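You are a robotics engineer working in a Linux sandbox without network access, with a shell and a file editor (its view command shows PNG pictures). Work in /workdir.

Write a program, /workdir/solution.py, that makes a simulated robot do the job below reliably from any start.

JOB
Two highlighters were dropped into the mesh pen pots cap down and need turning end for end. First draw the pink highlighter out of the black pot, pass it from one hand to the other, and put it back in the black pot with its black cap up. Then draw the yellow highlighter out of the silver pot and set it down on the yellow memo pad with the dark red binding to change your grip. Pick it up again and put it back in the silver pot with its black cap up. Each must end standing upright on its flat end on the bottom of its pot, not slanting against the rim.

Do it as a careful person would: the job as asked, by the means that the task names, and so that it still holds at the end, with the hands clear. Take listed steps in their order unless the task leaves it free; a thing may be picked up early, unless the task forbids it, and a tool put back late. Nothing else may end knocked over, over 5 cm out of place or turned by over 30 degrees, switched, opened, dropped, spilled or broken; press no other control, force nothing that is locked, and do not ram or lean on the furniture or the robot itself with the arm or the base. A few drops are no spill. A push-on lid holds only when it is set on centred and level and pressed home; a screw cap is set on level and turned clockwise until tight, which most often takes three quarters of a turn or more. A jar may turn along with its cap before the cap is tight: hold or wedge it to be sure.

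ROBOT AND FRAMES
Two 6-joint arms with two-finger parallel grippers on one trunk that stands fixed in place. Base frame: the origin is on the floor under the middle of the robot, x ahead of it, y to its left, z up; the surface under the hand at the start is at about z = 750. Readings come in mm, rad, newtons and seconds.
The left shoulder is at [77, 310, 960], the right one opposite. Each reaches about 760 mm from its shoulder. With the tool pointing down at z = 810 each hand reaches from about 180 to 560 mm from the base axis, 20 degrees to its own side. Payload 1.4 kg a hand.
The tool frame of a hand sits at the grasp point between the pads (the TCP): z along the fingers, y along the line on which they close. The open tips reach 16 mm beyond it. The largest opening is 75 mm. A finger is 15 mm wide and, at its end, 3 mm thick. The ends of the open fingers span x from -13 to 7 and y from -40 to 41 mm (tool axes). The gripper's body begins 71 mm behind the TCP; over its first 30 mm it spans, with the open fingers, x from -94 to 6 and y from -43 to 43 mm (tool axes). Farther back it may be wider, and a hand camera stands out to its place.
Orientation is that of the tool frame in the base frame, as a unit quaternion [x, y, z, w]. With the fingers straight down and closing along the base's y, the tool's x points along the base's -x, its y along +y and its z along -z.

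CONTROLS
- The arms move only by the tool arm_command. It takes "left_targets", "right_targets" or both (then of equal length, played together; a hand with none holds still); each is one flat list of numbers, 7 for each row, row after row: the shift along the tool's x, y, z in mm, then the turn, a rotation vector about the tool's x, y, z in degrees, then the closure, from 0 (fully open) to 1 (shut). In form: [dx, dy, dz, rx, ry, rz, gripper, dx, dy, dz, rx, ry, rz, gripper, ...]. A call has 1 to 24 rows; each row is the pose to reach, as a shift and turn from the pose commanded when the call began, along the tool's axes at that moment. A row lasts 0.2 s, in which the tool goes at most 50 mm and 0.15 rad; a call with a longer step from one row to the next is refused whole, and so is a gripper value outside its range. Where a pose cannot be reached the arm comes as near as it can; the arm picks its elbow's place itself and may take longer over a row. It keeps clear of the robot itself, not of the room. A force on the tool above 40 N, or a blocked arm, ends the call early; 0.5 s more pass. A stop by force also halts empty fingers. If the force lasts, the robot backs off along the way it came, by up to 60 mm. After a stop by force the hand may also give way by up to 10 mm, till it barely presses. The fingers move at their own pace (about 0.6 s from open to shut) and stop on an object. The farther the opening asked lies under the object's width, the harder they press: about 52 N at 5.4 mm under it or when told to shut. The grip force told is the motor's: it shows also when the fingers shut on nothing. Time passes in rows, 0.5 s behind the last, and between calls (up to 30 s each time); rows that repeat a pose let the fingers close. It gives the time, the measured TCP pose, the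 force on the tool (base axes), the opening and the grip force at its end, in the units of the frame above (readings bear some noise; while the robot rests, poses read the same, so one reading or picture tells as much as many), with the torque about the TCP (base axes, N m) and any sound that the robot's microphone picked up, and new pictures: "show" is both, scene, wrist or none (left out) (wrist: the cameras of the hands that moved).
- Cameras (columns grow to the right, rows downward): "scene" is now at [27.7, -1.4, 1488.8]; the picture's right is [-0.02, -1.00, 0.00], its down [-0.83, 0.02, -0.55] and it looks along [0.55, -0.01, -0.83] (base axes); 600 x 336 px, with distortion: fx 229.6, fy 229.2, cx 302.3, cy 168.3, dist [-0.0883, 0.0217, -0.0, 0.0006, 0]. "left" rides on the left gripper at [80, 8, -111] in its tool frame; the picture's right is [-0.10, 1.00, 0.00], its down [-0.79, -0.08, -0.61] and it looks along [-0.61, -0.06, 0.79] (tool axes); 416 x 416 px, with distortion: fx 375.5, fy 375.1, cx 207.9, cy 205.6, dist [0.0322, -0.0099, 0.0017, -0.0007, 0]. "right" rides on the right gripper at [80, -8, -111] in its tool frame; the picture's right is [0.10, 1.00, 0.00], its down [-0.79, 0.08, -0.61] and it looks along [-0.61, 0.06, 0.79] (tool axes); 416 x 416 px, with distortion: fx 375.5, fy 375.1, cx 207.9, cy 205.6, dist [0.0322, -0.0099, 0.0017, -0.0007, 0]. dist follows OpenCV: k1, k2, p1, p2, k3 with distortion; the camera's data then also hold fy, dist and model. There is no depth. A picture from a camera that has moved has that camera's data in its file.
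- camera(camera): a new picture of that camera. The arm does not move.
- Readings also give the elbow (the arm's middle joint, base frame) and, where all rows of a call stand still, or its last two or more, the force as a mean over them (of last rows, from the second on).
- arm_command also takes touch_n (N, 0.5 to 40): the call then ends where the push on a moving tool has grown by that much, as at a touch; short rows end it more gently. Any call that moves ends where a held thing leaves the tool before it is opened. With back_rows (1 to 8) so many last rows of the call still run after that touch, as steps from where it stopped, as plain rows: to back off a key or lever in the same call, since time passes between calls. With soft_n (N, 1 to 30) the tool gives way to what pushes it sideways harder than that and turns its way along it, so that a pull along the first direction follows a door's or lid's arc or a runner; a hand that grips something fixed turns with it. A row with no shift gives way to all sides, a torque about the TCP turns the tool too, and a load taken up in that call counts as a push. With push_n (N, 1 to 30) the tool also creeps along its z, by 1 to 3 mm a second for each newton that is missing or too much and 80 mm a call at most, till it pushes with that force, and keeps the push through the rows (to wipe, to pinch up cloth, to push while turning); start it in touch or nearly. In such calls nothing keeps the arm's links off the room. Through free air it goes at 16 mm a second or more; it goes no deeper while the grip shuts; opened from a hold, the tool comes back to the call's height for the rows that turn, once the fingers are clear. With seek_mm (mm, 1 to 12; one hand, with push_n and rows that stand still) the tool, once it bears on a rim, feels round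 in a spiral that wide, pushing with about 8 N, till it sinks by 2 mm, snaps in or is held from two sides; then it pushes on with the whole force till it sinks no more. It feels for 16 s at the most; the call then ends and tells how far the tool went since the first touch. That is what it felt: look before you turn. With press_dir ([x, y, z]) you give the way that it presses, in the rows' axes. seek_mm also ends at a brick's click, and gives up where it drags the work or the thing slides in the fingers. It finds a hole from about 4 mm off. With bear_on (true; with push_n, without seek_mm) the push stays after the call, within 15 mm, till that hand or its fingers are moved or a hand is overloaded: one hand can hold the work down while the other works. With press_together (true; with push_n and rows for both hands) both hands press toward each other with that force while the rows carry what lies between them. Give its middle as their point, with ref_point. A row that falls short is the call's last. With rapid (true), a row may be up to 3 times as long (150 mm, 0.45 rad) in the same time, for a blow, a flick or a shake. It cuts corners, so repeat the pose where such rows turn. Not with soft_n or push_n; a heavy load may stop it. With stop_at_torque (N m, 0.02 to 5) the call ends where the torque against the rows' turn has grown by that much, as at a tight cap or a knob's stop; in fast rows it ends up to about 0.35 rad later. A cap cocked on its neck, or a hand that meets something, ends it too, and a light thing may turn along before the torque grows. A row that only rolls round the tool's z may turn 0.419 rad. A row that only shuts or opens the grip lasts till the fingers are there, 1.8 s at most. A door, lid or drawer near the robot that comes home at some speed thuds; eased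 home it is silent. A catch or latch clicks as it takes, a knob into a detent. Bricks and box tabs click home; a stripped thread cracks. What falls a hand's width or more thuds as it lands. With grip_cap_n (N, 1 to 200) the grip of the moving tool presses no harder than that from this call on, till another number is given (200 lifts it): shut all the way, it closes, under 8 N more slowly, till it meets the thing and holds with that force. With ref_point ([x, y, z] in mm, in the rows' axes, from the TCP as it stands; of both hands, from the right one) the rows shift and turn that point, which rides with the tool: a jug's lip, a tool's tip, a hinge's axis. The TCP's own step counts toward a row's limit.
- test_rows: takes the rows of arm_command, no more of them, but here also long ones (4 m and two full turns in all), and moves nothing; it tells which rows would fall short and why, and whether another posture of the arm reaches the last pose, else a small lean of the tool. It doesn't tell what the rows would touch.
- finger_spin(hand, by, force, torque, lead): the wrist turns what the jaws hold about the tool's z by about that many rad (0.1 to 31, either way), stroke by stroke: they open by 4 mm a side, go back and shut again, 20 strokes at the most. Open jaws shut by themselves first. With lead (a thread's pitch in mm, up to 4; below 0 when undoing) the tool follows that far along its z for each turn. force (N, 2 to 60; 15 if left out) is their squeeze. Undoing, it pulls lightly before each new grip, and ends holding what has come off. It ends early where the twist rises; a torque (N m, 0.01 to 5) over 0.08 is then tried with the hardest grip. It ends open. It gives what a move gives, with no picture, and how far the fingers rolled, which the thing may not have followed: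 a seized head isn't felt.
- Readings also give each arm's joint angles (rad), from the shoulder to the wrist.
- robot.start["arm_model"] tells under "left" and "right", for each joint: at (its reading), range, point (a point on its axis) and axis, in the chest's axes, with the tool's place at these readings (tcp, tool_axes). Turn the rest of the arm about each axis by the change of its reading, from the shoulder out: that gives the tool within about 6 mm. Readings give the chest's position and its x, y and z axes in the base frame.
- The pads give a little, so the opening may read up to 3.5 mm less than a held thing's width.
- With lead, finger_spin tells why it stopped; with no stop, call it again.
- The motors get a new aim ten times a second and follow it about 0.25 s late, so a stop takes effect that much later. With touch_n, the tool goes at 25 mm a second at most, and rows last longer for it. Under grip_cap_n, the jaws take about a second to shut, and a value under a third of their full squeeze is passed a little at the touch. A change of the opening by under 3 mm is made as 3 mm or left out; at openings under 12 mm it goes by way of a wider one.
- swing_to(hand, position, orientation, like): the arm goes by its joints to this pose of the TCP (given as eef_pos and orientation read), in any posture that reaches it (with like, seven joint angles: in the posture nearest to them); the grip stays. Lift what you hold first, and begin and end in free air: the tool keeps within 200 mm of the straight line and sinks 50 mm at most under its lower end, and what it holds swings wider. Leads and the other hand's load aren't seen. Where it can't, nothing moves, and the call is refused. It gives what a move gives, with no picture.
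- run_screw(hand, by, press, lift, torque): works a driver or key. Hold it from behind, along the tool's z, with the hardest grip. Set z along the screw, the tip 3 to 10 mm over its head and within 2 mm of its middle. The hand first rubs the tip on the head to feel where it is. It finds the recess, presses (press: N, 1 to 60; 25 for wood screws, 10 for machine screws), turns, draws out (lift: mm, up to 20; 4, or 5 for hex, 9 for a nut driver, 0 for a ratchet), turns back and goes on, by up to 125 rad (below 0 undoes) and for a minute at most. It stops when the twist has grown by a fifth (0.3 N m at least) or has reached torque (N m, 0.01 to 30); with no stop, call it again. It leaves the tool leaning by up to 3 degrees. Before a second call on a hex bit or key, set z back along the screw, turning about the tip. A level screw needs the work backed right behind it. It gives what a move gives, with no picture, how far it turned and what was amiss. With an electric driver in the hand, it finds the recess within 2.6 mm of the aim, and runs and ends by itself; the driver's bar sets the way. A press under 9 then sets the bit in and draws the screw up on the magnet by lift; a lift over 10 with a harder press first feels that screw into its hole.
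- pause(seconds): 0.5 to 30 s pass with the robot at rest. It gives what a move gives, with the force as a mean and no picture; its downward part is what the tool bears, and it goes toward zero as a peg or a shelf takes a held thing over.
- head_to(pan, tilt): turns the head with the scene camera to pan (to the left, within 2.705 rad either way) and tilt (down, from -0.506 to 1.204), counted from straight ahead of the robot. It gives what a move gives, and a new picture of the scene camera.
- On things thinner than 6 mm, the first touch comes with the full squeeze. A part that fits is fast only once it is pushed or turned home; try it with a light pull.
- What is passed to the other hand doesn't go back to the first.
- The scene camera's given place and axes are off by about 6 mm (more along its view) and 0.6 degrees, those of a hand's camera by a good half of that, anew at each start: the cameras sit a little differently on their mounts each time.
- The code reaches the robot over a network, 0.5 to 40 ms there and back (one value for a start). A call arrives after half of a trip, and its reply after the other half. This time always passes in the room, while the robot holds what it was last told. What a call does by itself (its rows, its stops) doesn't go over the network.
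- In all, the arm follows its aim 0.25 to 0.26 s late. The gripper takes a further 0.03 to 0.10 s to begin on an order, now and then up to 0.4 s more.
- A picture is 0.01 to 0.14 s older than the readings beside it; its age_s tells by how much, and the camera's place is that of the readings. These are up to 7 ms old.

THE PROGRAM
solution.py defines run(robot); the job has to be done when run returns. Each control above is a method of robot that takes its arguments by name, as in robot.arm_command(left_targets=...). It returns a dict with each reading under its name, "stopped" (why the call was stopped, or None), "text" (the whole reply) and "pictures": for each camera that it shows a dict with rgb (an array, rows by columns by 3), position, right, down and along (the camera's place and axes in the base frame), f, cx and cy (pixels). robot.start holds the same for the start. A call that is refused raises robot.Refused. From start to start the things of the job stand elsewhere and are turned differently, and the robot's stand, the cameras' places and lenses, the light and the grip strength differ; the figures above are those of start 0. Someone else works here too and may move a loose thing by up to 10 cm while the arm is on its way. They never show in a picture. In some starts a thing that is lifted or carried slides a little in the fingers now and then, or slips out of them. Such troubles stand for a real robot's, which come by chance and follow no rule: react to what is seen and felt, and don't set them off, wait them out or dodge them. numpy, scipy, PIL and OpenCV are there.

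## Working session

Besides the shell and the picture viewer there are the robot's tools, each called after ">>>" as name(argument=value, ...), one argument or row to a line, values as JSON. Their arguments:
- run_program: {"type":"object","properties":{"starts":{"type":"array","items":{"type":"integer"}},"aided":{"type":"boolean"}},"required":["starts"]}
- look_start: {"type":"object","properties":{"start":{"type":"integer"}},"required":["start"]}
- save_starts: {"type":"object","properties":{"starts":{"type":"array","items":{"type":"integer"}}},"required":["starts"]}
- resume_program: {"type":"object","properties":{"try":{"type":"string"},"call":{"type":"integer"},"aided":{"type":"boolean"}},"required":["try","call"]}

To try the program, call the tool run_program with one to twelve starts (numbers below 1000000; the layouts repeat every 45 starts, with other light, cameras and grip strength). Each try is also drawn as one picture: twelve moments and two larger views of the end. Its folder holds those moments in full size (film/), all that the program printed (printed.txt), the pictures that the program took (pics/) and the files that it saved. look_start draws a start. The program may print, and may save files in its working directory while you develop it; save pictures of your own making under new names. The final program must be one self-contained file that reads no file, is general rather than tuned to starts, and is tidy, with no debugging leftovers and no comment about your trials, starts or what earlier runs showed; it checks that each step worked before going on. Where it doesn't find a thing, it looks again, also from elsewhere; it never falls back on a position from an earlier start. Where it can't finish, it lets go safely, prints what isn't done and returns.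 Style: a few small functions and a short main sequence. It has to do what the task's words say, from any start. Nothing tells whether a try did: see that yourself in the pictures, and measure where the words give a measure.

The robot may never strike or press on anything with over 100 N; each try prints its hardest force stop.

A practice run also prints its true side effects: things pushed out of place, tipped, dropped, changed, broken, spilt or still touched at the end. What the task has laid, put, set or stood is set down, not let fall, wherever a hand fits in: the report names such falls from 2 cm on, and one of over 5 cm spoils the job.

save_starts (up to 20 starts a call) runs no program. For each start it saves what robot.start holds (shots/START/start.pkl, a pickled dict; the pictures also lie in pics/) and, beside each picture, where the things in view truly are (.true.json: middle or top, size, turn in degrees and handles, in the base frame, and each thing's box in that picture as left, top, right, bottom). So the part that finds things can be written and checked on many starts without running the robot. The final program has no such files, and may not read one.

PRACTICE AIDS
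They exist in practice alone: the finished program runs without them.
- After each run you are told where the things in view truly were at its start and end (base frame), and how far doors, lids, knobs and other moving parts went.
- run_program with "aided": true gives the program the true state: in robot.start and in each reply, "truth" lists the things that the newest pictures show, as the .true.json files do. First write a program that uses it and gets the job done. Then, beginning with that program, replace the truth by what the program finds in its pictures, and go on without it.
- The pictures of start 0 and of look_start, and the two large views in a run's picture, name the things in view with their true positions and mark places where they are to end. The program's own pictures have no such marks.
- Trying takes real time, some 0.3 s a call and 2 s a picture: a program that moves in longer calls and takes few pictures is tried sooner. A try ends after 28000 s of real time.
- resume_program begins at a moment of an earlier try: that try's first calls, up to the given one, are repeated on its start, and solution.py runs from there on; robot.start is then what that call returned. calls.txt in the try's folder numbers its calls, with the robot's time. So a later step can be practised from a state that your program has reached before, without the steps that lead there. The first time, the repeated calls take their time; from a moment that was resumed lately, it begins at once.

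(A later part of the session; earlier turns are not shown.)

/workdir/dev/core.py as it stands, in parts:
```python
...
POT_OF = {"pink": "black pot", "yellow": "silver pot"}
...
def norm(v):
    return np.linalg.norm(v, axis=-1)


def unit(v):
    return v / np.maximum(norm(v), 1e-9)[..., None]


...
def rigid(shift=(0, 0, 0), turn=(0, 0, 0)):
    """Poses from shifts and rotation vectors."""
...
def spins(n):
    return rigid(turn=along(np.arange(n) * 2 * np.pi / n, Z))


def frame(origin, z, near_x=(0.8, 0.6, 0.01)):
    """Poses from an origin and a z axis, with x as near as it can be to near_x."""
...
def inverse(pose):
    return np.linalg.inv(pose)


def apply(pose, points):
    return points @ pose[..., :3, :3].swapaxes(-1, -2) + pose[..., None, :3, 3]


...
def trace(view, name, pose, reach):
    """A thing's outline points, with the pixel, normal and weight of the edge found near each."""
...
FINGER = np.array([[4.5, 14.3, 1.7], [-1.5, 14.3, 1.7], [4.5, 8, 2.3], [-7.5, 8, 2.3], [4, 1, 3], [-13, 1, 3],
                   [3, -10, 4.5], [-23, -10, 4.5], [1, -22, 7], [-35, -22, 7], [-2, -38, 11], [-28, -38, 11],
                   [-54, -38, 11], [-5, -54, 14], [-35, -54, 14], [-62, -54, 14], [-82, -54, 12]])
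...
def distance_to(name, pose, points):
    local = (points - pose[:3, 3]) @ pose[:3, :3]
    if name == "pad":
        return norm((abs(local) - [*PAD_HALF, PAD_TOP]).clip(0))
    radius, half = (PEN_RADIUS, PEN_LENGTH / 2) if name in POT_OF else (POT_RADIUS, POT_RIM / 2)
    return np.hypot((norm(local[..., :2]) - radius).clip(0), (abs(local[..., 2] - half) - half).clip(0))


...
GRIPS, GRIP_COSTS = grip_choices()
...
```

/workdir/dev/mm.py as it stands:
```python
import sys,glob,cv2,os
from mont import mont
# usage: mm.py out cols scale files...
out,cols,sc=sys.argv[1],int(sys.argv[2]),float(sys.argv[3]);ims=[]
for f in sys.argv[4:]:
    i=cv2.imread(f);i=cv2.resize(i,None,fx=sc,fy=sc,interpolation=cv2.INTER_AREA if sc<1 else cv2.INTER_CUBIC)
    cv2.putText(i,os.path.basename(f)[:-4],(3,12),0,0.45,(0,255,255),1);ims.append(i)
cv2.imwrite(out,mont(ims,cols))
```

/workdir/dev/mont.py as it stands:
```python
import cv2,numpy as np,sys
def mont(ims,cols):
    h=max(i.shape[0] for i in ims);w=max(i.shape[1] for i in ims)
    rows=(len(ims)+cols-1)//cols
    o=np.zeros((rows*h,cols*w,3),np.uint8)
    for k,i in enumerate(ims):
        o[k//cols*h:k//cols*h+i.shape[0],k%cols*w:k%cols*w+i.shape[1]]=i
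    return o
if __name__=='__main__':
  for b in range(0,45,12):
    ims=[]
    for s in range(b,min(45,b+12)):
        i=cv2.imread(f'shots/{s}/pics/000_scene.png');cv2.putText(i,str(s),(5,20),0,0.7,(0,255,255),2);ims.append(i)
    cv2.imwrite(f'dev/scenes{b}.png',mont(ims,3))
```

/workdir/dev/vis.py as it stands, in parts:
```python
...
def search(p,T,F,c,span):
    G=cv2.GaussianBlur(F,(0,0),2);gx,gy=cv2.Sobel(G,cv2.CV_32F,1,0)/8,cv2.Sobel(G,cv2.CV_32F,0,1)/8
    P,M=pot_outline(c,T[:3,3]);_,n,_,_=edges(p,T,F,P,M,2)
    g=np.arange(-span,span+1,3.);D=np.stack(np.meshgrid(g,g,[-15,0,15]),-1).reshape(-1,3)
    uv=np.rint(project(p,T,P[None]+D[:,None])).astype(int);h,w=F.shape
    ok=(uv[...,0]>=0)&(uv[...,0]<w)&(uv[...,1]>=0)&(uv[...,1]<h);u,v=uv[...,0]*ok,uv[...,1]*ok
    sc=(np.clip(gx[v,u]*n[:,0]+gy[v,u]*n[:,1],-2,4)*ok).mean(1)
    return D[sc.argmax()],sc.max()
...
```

```bash
cd /workdir/dev && cat > t14.py <<'EOF'
import re,glob,sys
from core import *
np.set_printoptions(precision=1,suppress=True,linewidth=200)
def nums(s): return np.array([float(x) for x in re.findall(r'-?\d+\.?\d*',s)])
for d in sorted(sum([glob.glob(f'../runs/{r}_start*') for r in sys.argv[1:]],[])):
    pots={};cur=None
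    for l in open(d+'/trace.txt'):
        m=re.search(r'fit \d+ (\w+ pot) share (\S+).*\[(.*)\]$',l.strip())
        if m and float(m.group(2))>.4: pots[m.group(1)]=rigid([*nums(m.group(3))[:2],750])
        m=re.search(r'plan grip the (\w+) pen \S+ (.*)',l)
        if m: name=m.group(1);_,g,t=map(int,nums(m.group(2)))
        if 'CLOSE_ON' in l and 'tilt 1' in l and 145<float(l.split('tilt')[1])<155 and g is not None:
            v=nums(l.split('mid')[1]);ax=unit(v[3:6]);pen=frame(v[:3]-64.25*ax,ax,Z+X/1e3)@spins(36)[t];tool=pen@inverse(GRIPS[g]);out=[]
            for o in (40,27,14):
                x,z,r=FINGER.T
                out.append(min((distance_to('black pot',pots[POT_OF[name]],apply(tool,np.c_[x,s*(o/2+r),z]))-r).min() for s in(-1,1)))
            cur=(d[8:],name,l.split('alpha')[1][:6],'dt'[g//2%2],f'slant {tool[2,1]:.2f}',np.array(out));g=None
        if cur and ' grip ' in l and 'gap' in l: print(*cur,l.split('gap')[1].strip());cur=None
EOF
python3 t14.py 016 017 | awk '!s[$0]++' | grep -v "39\.\|40\.[0-9]$" | head -60; ls ../runs/017_start84/film; python3 mm.py /tmp/m.jpg 2 0.9 ../runs/017_start79/ov/022.jpg ../runs/017_start86/ov/022.jpg ../runs/017_start79/film/01*.png ../runs/017_start86/film/01*.png
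```

```text
016_start10 pink  75.0  d slant -0.00 [ 2.   0.1 -0.1] 13.7
016_start10 yellow  105.0 t slant -0.00 [5. 5. 5.] 13.4
016_start12 pink  75.0  d slant 0.00 [1.9 0.1 0.1] 13.6
016_start12 yellow  90.0  t slant 0.09 [4.  4.1 4.6] 13.6
016_start13 pink  75.0  d slant 0.00 [2.1 0.2 0. ] 13.5
016_start13 yellow  90.0  t slant -0.00 [4.9 4.9 4.9] 13.5
016_start14 pink  20.0  d slant -0.00 [0.7 0.7 0.7] 13.6
016_start14 yellow  60.0  t slant 0.33 [5.3 0.8 1.9] 13.6
016_start15 pink  90.0  d slant -0.00 [4.5 3.5 2.4] 13.6
016_start15 yellow  75.0  t slant -0.26 [4.3 1.3 1.4] 13.6
016_start2 pink  75.0  d slant 0.00 [0.6 0.3 0.3] 13.7
016_start2 yellow  -45.0 t slant 0.26 [3.3 1.2 2.8] 13.3
016_start3 pink  75.0  d slant -0.25 [ 2.9  0.7 -1. ] 13.7
016_start3 yellow  90.0  t slant 0.00 [4.7 4.7 4.7] 13.5
016_start8 pink  75.0  d slant 0.50 [9.  3.3 0.8] 15.8
016_start8 yellow  90.0  t slant -0.26 [3.2 1.8 2.5] 13.5
017_start1017 pink  0.0 s t slant 0.50 [9.2 3.7 2.1] 13.4
017_start1017 yellow  90.0  t slant -0.00 [5.3 5.3 5.3] 13.4
017_start2018 pink  60.0  d slant -0.39 [ 6.3  1.3 -1.7] 14.2
017_start3019 pink  -20.0 t slant -0.00 [6.5 6.2 6.2] 13.3
017_start3019 yellow  -60.0 t slant -0.00 [4.5 4.5 4.5] 13.3
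017_start4020 pink  75.0  d slant 0.43 [ 6.3  1.6 -1.3] 13.7
017_start53 pink  75.0  d slant 0.51 [ 2.7 -2.5 -2.3] 13.4
017_start53 yellow  60.0  t slant -0.52 [6.9 1.5 0.5] 13.6
017_start79 pink  40.0  d slant 0.50 [ 7.9  2.4 -1.7] 15.7
017_start84 pink  60.0  d slant -0.43 [ 7.3  1.9 -1.7] 14.2
017_start86 pink  60.0  d slant -0.42 [ 5.5  0.2 -1.7] 15.0
00_0s.png
01_42s.png
02_77s.png
03_128s.png
04_179s.png
05_250s.png
06_348s.png
07_483s.png
08_629s.png
09_738s.png
10_861s.png
11_940s.png
```

View /tmp/m.jpg

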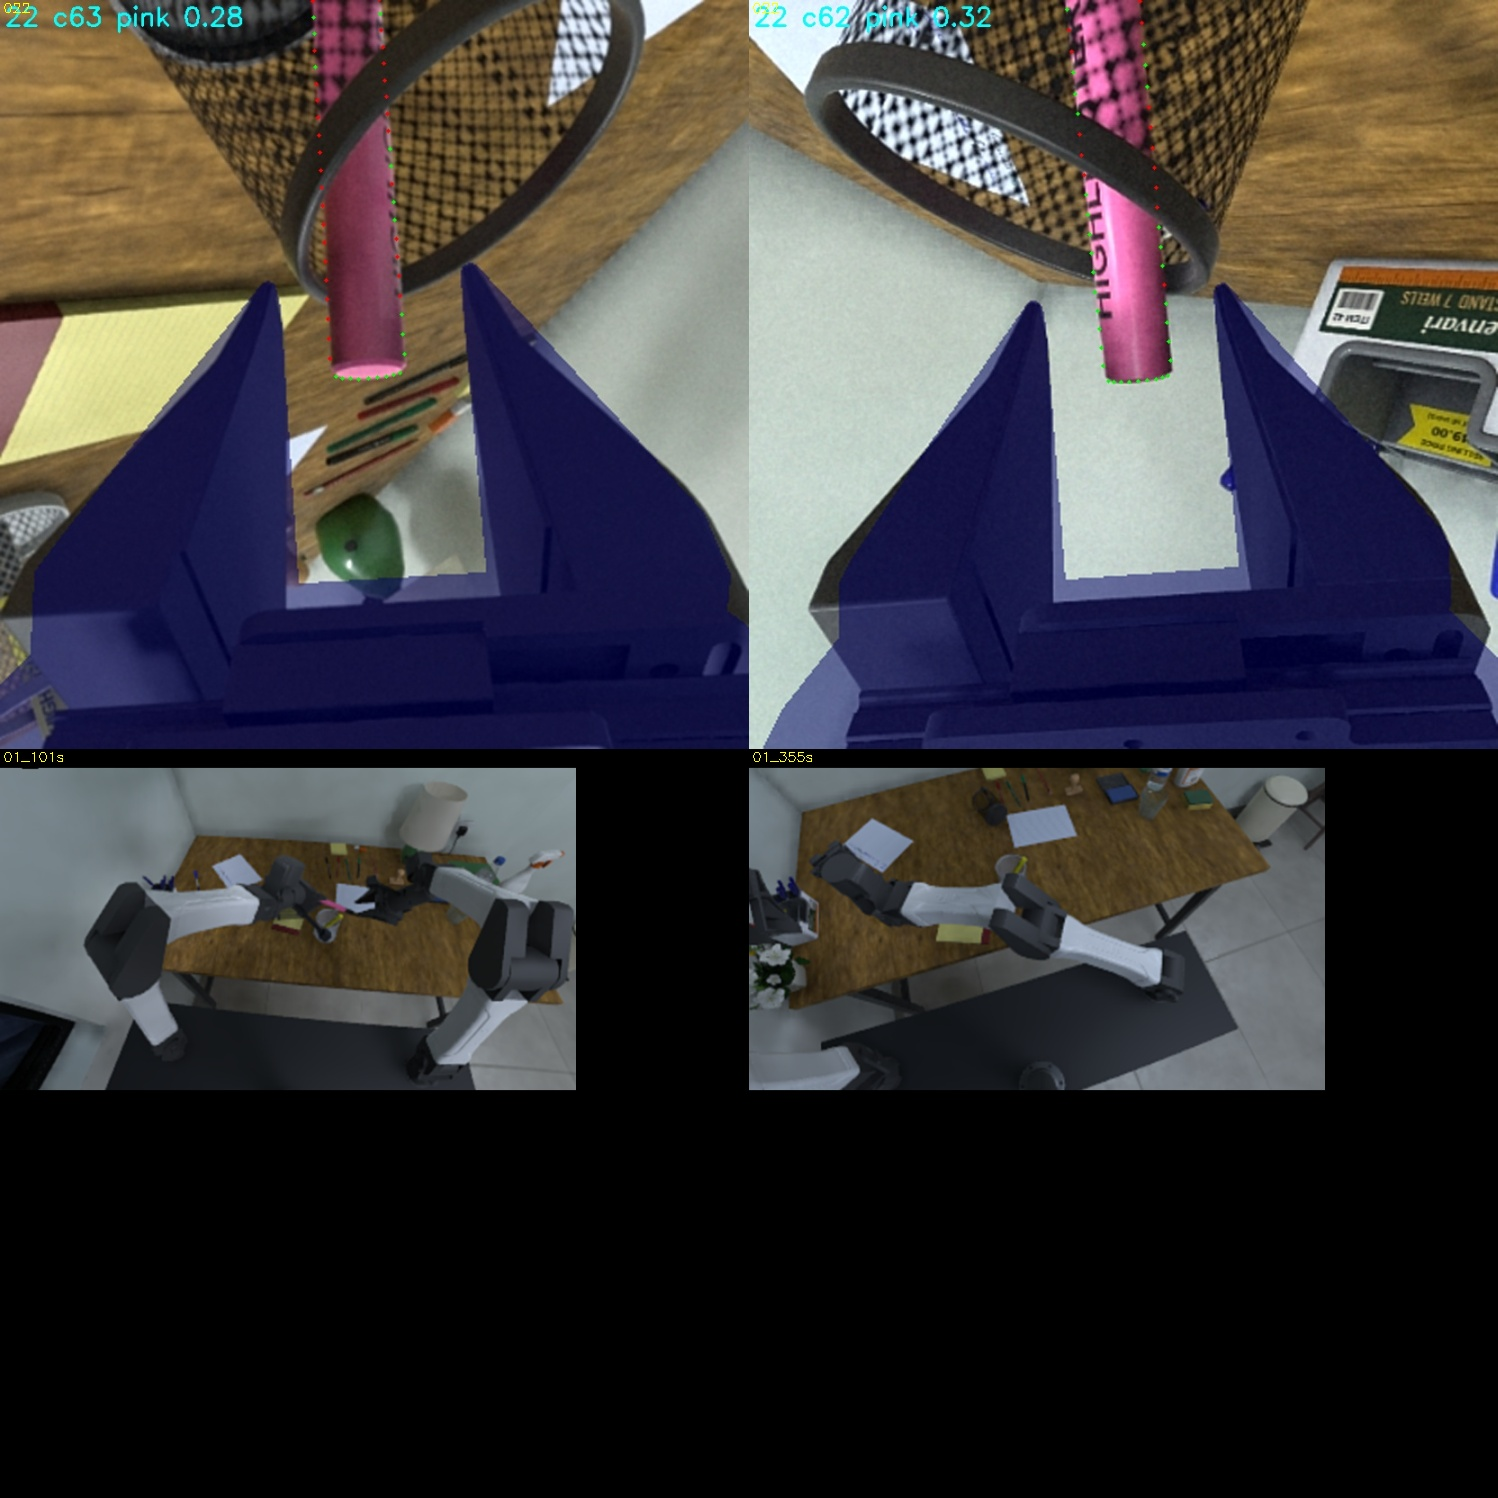

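```bash
cd /workdir && sed -n '/STAND right pink/,$p' runs/017_start84/trace.txt | grep -v "glide\| fit " | cut -c1-150 | head -50; echo; sed -n '/PICK yellow/,$p' runs/017_start3019/trace.txt | grep -v "glide" | cut -c1-170 | head -60; echo; sed -n '/PICK yellow/,$p' runs/017_start4020/trace.txt | cut -c1-170 | head -12
```

```text
[89 122s] STAND right pink
[94 128s] PRINT Setback: the black pot has been moved
[94 128s] RECOVER
[94 128s] LAY right pink
[99 135s]  held right alpha 74.7 skew -0.2 end [-11.    0.2   0. ] cap
[103 140s]  held right alpha 74.3 skew -0.5 end [-11.1   0.5   0.1] cap
[108 147s]  grip right 21 gap 20.8
[109 148s]  grip right 40.0 gap 39.8
[110 149s] LOCATE pad
[116 158s] LOCATE pink
[123 169s] PICK pink
[123 169s]  plan grip the pink pen 75.5 [1, 7, 35]
[125 173s] CLOSE_ON right alpha -60.0 skew 0.0 end [12.3  0.   4.5] cap mid[509.3  44.3 765.5] ax[-95.4  29.9   0. ] tilt 90.0
[135 186s]  grip right 0.0 gap 13.5
[136 188s] LAY right pink
[139 190s]  held right alpha -60.3 skew -0.4 end [12.9 -0.2  5.4] cap
[143 195s]  held right alpha -60.4 skew -0.1 end [12.7 -0.5  5.8] cap
[150 204s]  grip right 21 gap 21.4
[151 205s]  grip right 40.0 gap 40.5
[152 207s] LOCATE pad
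[157 214s] LOCATE pink
[163 224s] PICK pink
[163 224s]  plan grip the pink pen 75.8 [1, 7, 0]
[165 228s] CLOSE_ON right alpha -60.0 skew 0.0 end [12.3  0.   4.5] cap mid[549.8  30.4 765.5] ax[-99.9   4.5   0. ] tilt 90.0
[180 246s]  grip right 0.0 gap 13.5
[181 248s] LAY right pink
[184 250s]  held right alpha -61.4 skew 0.5 end [ 0.8  1.3 20.8] cap
[190 257s]  held right alpha -62.6 skew 0.5 end [-8.3  1.8 33.2] cap
[195 265s]  grip right 21 gap 21.4
[196 266s]  grip right 40.0 gap 40.5
[197 267s] LOCATE pad
[202 274s] LOCATE pink
[208 283s] PICK pink
[208 283s]  plan grip the pink pen 75.0 [1, 7, 0]
[210 286s] CLOSE_ON right alpha -60.0 skew 0.0 end [12.3  0.   4.5] cap mid[514.2  24.6 765.5] ax[-99.8   5.6   0. ] tilt 90.0
[225 304s]  grip right 0.0 gap 13.5
[226 306s] LAY right pink
[229 308s]  held right alpha -62.0 skew 0.5 end [-1.6  1.4 22.7] cap
[235 315s]  held right alpha -62.3 skew 0.5 end [-2.   1.3 23.7] cap
[242 325s]  grip right 21 gap 21.4
[243 326s]  grip right 40.0 gap 40.5
[244 328s] LOCATE pad
[249 335s] LOCATE pink
[256 344s] PICK pink
[256 344s]  plan grip the pink pen 75.6 [1, 7, 0]
[258 348s] CLOSE_ON right alpha -60.0 skew 0.0 end [12.3  0.   4.5] cap mid[525.1  26.  765.5] ax[-99.9   4.9   0. ] tilt 90.0
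[271 364s]  grip right 0.0 gap 13.5
[272 366s] LAY right pink
[275 368s]  held right alpha -60.5 skew 0.5 end [11.6 -0.1  4.4] cap
[281 375s]  held right alpha -60.5 skew 0.7 end [11.3 -0.7  4.9] cap

[115 148s] PICK yellow
[115 148s]  plan grip the yellow pen 13.4 [1, 6, 18]
[115 148s] CLOSE_ON right alpha -60.0 skew 0.0 end [9.7 0.  6. ] flat mid[371.1 -82.1 812. ] ax[  6.3 -51.7 -85.4] tilt 148.6
[119 157s]  fit 53 yellow share 0.88 moved [-3.3 -0.5 -2.3 -0.2 -0.1  0. ] mid[372.1 -83.9 811.8] ax[  5.9 -51.6 -85.4] tilt 148.7
[119 157s]  fit 54 yellow share 0.85 moved [-7.1 -0.8  8.5 -0.1  0.1  0. ] mid[372.5 -82.3 800.9] ax[  5.7 -51.8 -85.4] tilt 148.6
[121 160s]  fit 55 yellow share 0.67 moved [-5.4 -0.7 -3.2 -0.  -0.1  0. ] mid[370.1 -80.5 811.5] ax[  5.9 -51.5 -85.5] tilt 148.8
[121 160s]  fit 56 yellow share 0.80 moved [-7.1 -0.8  9.5  0.   0.1  0. ] mid[370.7 -79.4 799.7] ax[  5.9 -51.6 -85.5] tilt 148.7
[124 163s]  fit 57 yellow share 0.36 moved [-6.8 -1.3 -2.9  0.2 -0.   0. ] mid[370.1 -79.  811.2] ax[  6.1 -51.4 -85.6] tilt 148.8
[124 163s]  fit 58 yellow share 0.48 moved [-9.1 -1.4 14.7 -0.1  0.  -0. ] mid[371.3 -78.7 794. ] ax[  5.9 -51.4 -85.5] tilt 148.8
[127 167s]  grip right 0.0 gap 13.3
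[128 169s] LAY right yellow
[132 176s]  fit 59 yellow share 0.29 moved [-1.4 -0.1  0.6 -0.6  0.3  0. ] mid[276.9 143.4 838.7] ax[-5.9 99.8 -0.4] tilt 90.2
[132 176s]  fit 60 yellow share 0.12 moved [ 1.1 -0.4  0.8  0.1  4.3 -0. ] mid[278.2 135.9 811.2] ax[ -4.4  89.2 -44.9] tilt 116.7
[132 176s]  held right alpha -59.7 skew 0.6 end [ 8.5 -0.1  5.1] flat
[135 179s]  fit 61 yellow share 0.19 moved [-0.  -0.1  0.2 -0.2  0.4  0. ] mid[276.6 141.8 774.5] ax[-6.  99.8 -1.2] tilt 90.7
[135 179s]  fit 62 yellow share 0.26 moved [ 3.8  1.6  0.1  0.2 -8.2 -0. ] mid[275.8 130.3 744.2] ax[ -4.6  84.6 -53.1] tilt 122.1
[135 179s]  held right alpha -27.9 skew 0.4 end [8.2 1.5 1.6] flat
[135 179s] PRINT Setback: there is no way to set the yellow pen down
[135 179s] RECOVER
[136 181s] STAND right yellow
[142 192s]  fit 63 silver pot share 0.69 moved [-1.4  0.6  1.  -0.   0.  -0.1] [373.6 -89.4 751. ]
[144 194s]  fit 64 yellow share 0.22 moved [ 0.3 -0.2 -0.1 -1.8 -1.6 -0. ] mid[374.1 -91.3 928.8] ax[  4.3  -1.8 -99.9] tilt 177.3
[144 194s]  fit 66 yellow share 0.36 moved [-1.8 -0.4  0.4  2.8  3.8 -0.1] mid[ 377.8 -124.9  933.5] ax[ 15.3 -53.9 -82.8] tilt 145.9
[144 194s]  held right alpha -61.6 skew -2.4 end [ 6.5 -1.9  7.7] flat
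[148 199s]  fit 68 yellow share 0.34 moved [-5.   1.  -8.8  1.4 -3.2  0.1] mid[374.4 -98.8 835.7] ax[ -0.4  -6.5 -99.8] tilt 176.3
[148 199s]  fit 70 yellow share 0.35 moved [-7.7  0.9 -0.4  1.6  4.1 -0.2] mid[374.4 -99.9 836.9] ax[ -0.5  -7.  -99.8] tilt 176.0
[148 199s]  held right alpha -64.8 skew -3.9 end [11.8 -0.5 -0.9] flat
[153 204s]  fit 72 yellow share 0.27 moved [-3.3 -0.9 -5.7  1.5 -1.6  0.1] mid[373.1 -94.3 838.5] ax[  -0.9   -2.7 -100. ] tilt 178.3
[153 204s]  fit 74 yellow share 0.27 moved [-5.5 -1.6  0.5  0.4  0.6  0. ] mid[373.5 -94.  841.3] ax[  -0.4    1.5 -100. ] tilt 179.1
[153 204s]  held right alpha -66.4 skew -5.4 end [15.5 -1.  -6.3] flat
[153 204s] PRINT Setback: there is no way to set the yellow pen down
[153 204s] RECOVER
[154 207s] PUT_ASIDE right
[154 207s]  plan let go 769.6 [1891]
[166 226s]  grip right 40.0 gap 40.4
[168 229s] LOCATE yellow
[177 242s]  fit 76 yellow share 0.82 moved [-0.6 -0.   0.   0.   0.2  0. ] mid[ 435.  -237.   757.2] ax[43.  90.3  0.4] tilt 89.8
[177 242s] PICK yellow
[177 242s]  plan grip the yellow pen 7.8 [1, 39, 18]
[177 242s] CLOSE_ON right alpha 90.0 skew 0.0 end [-12.   0.  11.] cap mid[ 435.  -237.   757.5] ax[43.  90.3  0. ] tilt 90.0
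[180 247s]  fit 78 yellow share 0.36 moved [-1.4 -1.5 -3.5  0.  -0.   0. ] mid[ 434.6 -234.6  758.5] ax[43.  90.3 -0. ] tilt 90.0
[180 247s]  fit 79 yellow share 0.36 moved [-1.9 -0.1  0.6  0.  -0.   0. ] mid[ 434.8 -234.   756.5] ax[42.9 90.3 -0. ] tilt 90.0
[182 250s]  fit 80 yellow share 0.38 moved [-2.8  0.7 -5.   0.1  0.  -0. ] mid[ 434.6 -234.3  758.6] ax[42.8 90.4  0. ] tilt 90.0
[182 250s]  fit 81 yellow share 0.38 moved [-2.4 -0.2  0.9  0.  -0.   0. ] mid[ 434.8 -233.3  756.2] ax[42.7 90.4 -0. ] tilt 90.0
[186 254s]  fit 82 yellow share 0.41 moved [-0.3 -0.4 -0.5  0.1 -0.   0. ] mid[ 433.9 -234.5  758.2] ax[42.7 90.4  0. ] tilt 90.0
[186 254s]  fit 83 yellow share 0.42 moved [-1.8 -0.3  0.9 -0.  -0.   0. ] mid[ 434.1 -233.6  756.4] ax[42.8 90.4 -0. ] tilt 90.0
[188 256s]  grip right 0.0 gap 13.3
[189 258s] STOPPED stopped in row 5 (right hand): the held thing left the tool; the commanded pose is now the measured one
[189 258s] PRINT Setback: right arm: the pen slipped out
[189 258s] RECOVER
[189 258s] LOCATE yellow
[198 271s]  fit 84 yellow share 0.85 moved [ 0.6  0.  -0.   0.  -1.   0. ] mid[ 448.9 -247.   757. ] ax[47.1 88.2 -1.8] tilt 91.0
[198 271s] PICK yellow
[198 271s]  plan grip the yellow pen 7.9 [1, 39, 18]
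[198 271s] CLOSE_ON right alpha 90.0 skew 0.0 end [-12.   0.  11.] cap mid[ 448.9 -247.   757.5] ax[47.1 88.2  0. ] tilt 90.0
[201 277s]  fit 86 yellow share 0.37 moved [-1.8 -0.2 -4.3 -0.  -0.  -0. ] mid[ 448.6 -245.5  758.1] ax[47.1 88.2 -0. ] tilt 90.0
[201 277s]  fit 87 yellow share 0.37 moved [-0.3 -0.   0.1 -0.  -0.   0. ] mid[ 448.6 -245.4  757.8] ax[47.1 88.2 -0. ] tilt 90.0
[204 280s]  fit 88 yellow share 0.38 moved [-1.9 -0.1 -3.3 -0.1 -0.  -0. ] mid[ 448.4 -246.2  757.7] ax[47.2 88.2 -0. ] tilt 90.0
[204 280s]  fit 89 yellow share 0.38 moved [-0.3 -0.1  0.1 -0.1 -0.  -0. ] mid[ 448.4 -246.   757.4] ax[47.3 88.1 -0.1] tilt 90.0
[207 284s]  fit 90 yellow share 0.43 moved [-3.8  0.1 -5.3  0.1 -0.  -0. ] mid[ 447.6 -246.2  757.5] ax[47.1 88.2 -0. ] tilt 90.0

[118 155s] PICK yellow
[118 155s]  plan grip the yellow pen 7.0 [0, 34, 6]
[120 161s] CLOSE_ON left alpha 75.0 skew 0.0 end [-8.7  0.   8.4] flat mid[529.2 -42.  811.9] ax[-36.7 -37.2 -85.3] tilt 148.5
[123 165s]  fit 53 yellow share 0.29 moved [-0.5 -0.2  3.5 -0.  -0.  -0. ] mid[528.4 -43.1 808.6] ax[-36.7 -37.2 -85.3] tilt 148.5
[123 165s]  fit 54 yellow share 0.39 moved [-24.9 -41.9  -6.6  -0.   -0.1  -0. ] mid[575.7 -54.8 801.2] ax[-36.7 -37.1 -85.3] tilt 148.6
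[123 165s] PRINT Setback: the yellow pen is not where it was
[123 165s] RECOVER
[124 166s]  grip left 40.0 gap 39.6
[125 167s]  glide left miss [ 0.1 -1.  -0.   0.1  0.1  0. ] tol 10 at [482.7  14.1 903.9]
[125 167s] LOCATE yellow
[130 173s]  fit 55 silver pot share 0.59 moved [-0.9 -2.5  0.1 -0.5  0.1 -0.1] [524.1 -47.5 750.1]
[133 178s]  fit 56 silver pot share 0.42 moved [ 4.  -4.3  0.  -0.8  0.2 -0.1] [524.  -49.3 750. ]
```

```bash
cd /workdir/dev && python3 mm.py /tmp/m.jpg 3 0.6 ../runs/017_start3019/ov/0{59,61,62,66,67,70,71}.jpg ../runs/017_start4020/ov/05{3,4}.jpg
```

```text
(no output)
```

View /tmp/m.jpg

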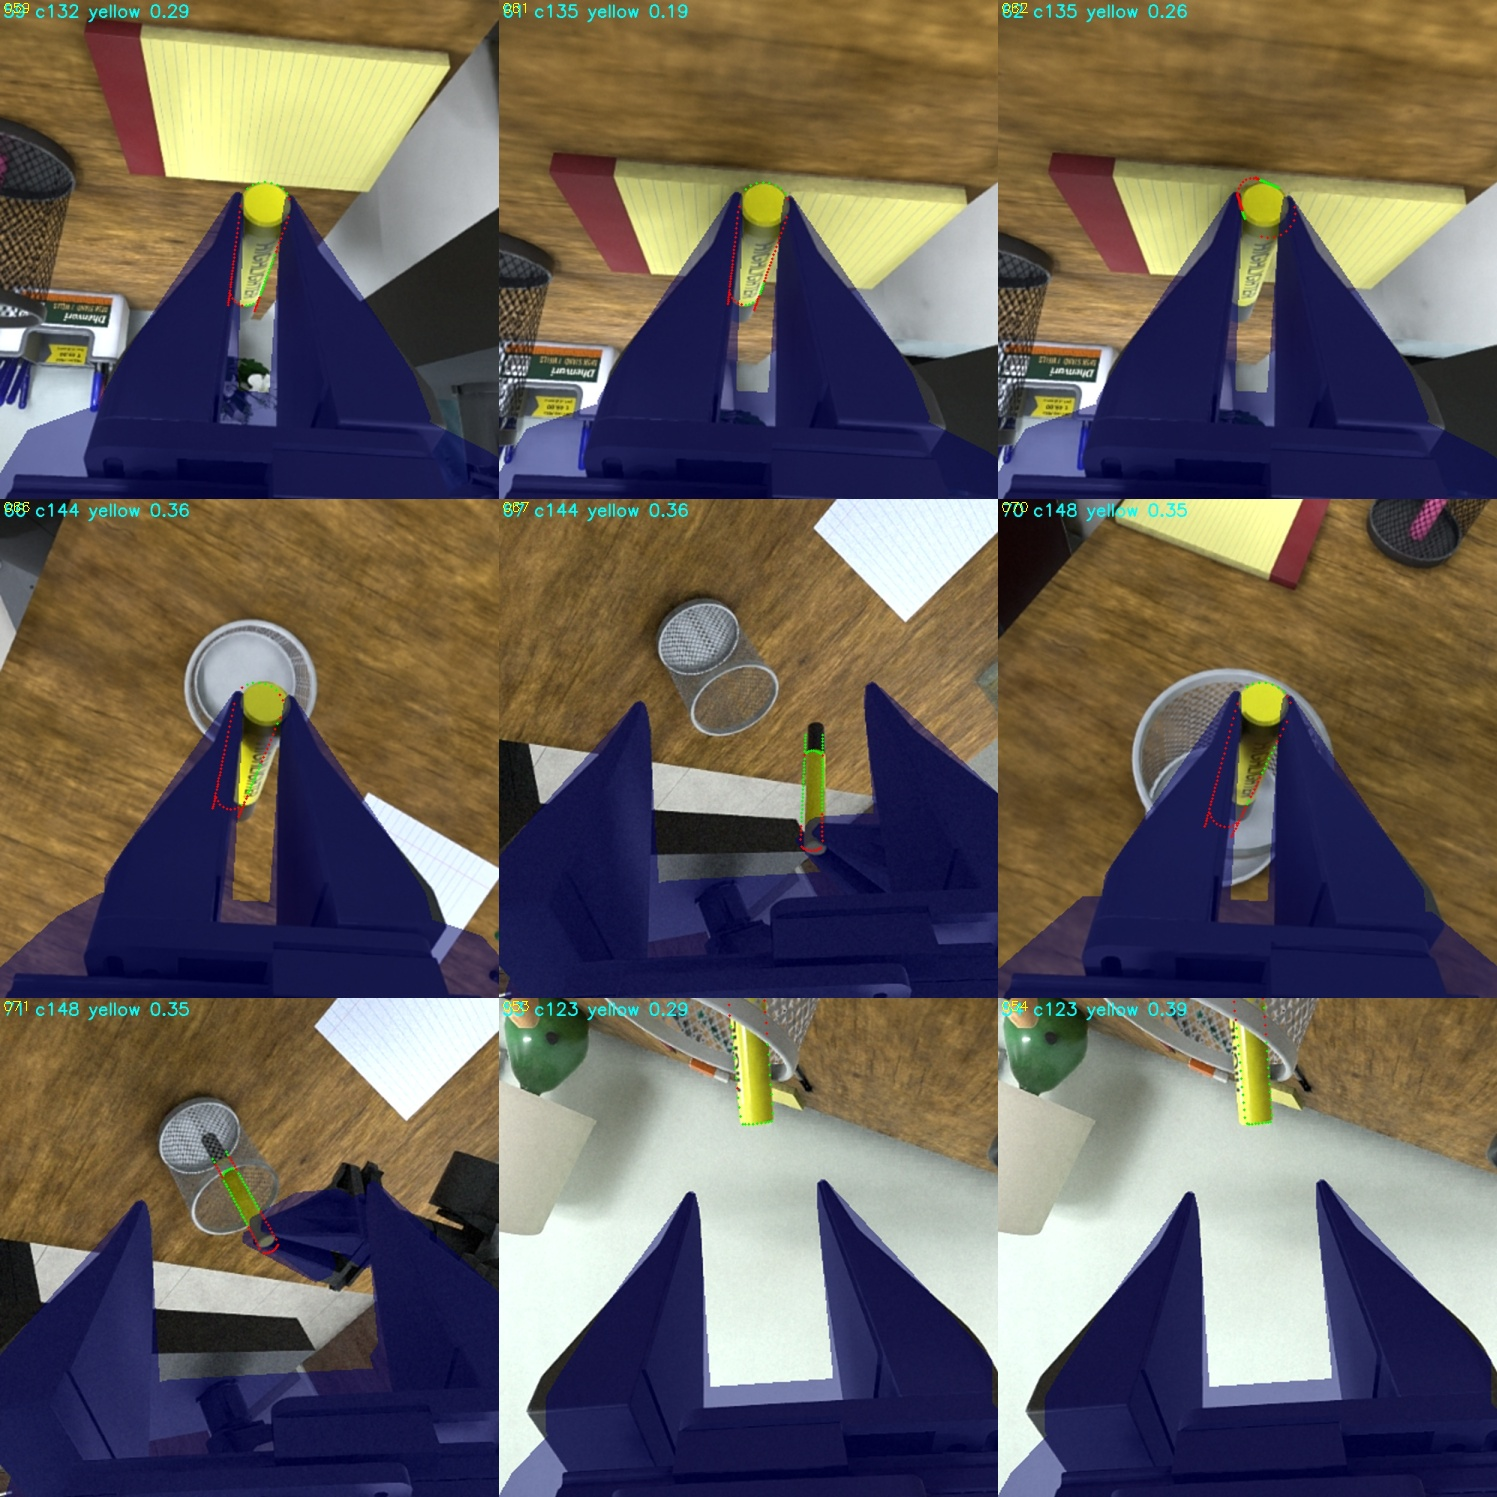

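```bash
cd /workdir/dev && cat > t15.py <<'EOF'
import re,glob,sys,numpy as np
def nums(s): return np.array([float(x) for x in re.findall(r'-?\d+\.?\d*',s)])
for d in sorted(sum([glob.glob(f'../runs/{r}_start*') for r in sys.argv[1:]],[])):
    last={};k=0
    for l in open(d+'/trace.txt'):
        m=re.search(r'fit (\d+)',l)
        if m:k=m.group(1)
        m=re.search(r'(CLOSE_ON|held) (\w+) alpha(.*)\] (cap|flat)',l)
        if m:
            v=nums(m.group(3))[:5];a=m.group(2)
            if m.group(1)=='held' and a in last:
                dv=v-last[a]
                if abs(dv[0])>3 or np.linalg.norm(dv[2:])>5.5: print(d[8:],l.split()[0],'ov',k,a,m.group(4),last[a],'->',v)
            last[a]=v
        if 'STOPPED' in l: print(d[8:],l[:70])
EOF
python3 t15.py 011 013 016 017 | cut -c1-150 | grep -v start84 
```

```text
011_start1 [228 ov 77 left cap [ 76.3   1.7 -12.8  -1.5  10.6] -> [76.   1.9 -6.7 -1.1 12.4]
011_start11 [57 ov 21 left flat [40.   0.  -5.4  0.  -3.7] -> [44.8  2.4 -5.   1.4 -7.3]
011_start11 [120 ov 44 left flat [90.  0. -9.  0. 11.] -> [95.8  0.3 -9.3  3.8 10.2]
013_start0 [80 ov 30 right cap [ 60.    0.  -10.3   0.   -2.5] -> [59.9 -0.9 -5.9  0.5 -6.4]
013_start0 [135 ov 54 left flat [105.    0.   -8.7   0.   13.6] -> [105.5   1.7  -5.5   4.   10.6]
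013_start3 [230 ov 82 left flat [88.4  0.1 -6.2  0.3 14.6] -> [ 1.074e+02  6.000e-01 -1.090e+01  1.000e-01  2.440e+01]
013_start3 [238 ov 84 left flat [ 1.074e+02  6.000e-01 -1.090e+01  1.000e-01  2.440e+01] -> [110.6   1.2 -14.2  -0.6  28.7]
013_start3 [246 ov 86 left flat [110.6   1.2 -14.2  -0.6  28.7] -> [154.    3.2   1.3   0.8  35.5]
013_start4 [50 ov 23 left flat [ 0.  0.  1.  0. -6.] -> [ 0.7 -0.4 -7.6 -0.6 -1.9]
013_start4 [116 ov 50 right flat [-60.    0.    9.7   0.    6. ] -> [-62.5   0.5   0.5  -1.1   5.6]
013_start5 [54 ov 23 right flat [90.  0. -9.  0.  4.] -> [91.  -0.4 -7.7 -0.1  9.5]
013_start5 [62 ov 27 right flat [91.  -0.2 -7.5 -1.  10.3] -> [ 91.   -0.  -15.7  -0.5  11.8]
013_start5 [72 ov 30 left cap [20.   0.  -3.4  0.  -8.2] -> [ 20.1   0.   -3.   -0.2 -18.3]
013_start5 [111 ov 50 right flat [90.  0. -9.  0. 11.] -> [91.1  0.  -2.9 -0.  13.5]
013_start6 [70 ov 30 right cap [ 60.    0.  -10.3   0.   -2.5] -> [59.3 -0.1 -7.4 -0.2 -8.3]
013_start6 [116 ov 52 right flat [-46.5  -2.4  11.2  -0.4   5.5] -> [-40.1  -4.3  11.9  -0.5   3.3]
013_start6 [120 ov 54 right flat [-40.1  -4.3  11.9  -0.5   3.3] -> [-36.5  -6.1  15.4   2.7   3. ]
013_start8 [137 ov 56 left flat [75.   0.  -8.7  0.   8.4] -> [75.6 -0.6 -3.4  3.   1.1]
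013_start9 [61 ov 24 right flat [75.   0.  -8.7  0.   1.4] -> [ 75.2  -0.2 -14.7   0.7   1.3]
013_start9 [154 253s] STOPPED t: 253.0

016_start10 [137 ov 60 left flat [105.    0.   -8.7   0.   13.6] -> [112.5   1.5  -3.3  -1.4  10.9]
016_start10 [143 ov 62 left flat [112.5   1.5  -3.3  -1.4  10.9] -> [113.3   1.6 -21.5  -1.9  18.3]
016_start14 [99 ov 28 left flat [20.   0.  -2.4  0.  -5.4] -> [19.8 -0.1 -8.2 -0.5 -1.1]
016_start2 [69 ov 26 left flat [75.   0.  -8.7  0.   1.4] -> [78.3  0.1 -8.3 -1.  -0.3]
016_start2 [138 ov 60 right flat [-45.    0.    8.1   0.    3.9] -> [-36.3  -0.6   5.7   1.4   2.3]
017_start2018 [165 218s] STOPPED stopped in row 5 (right hand): the held thing left 
017_start3019 [135 ov 62 right flat [-59.7   0.6   8.5  -0.1   5.1] -> [-27.9   0.4   8.2   1.5   1.6]
017_start3019 [144 ov 66 right flat [-27.9   0.4   8.2   1.5   1.6] -> [-61.6  -2.4   6.5  -1.9   7.7]
017_start3019 [148 ov 70 right flat [-61.6  -2.4   6.5  -1.9   7.7] -> [-64.8  -3.9  11.8  -0.5  -0.9]
017_start3019 [153 ov 74 right flat [-64.8  -3.9  11.8  -0.5  -0.9] -> [-66.4  -5.4  15.5  -1.   -6.3]
017_start3019 [189 258s] STOPPED stopped in row 5 (right hand): the held thing left 
```

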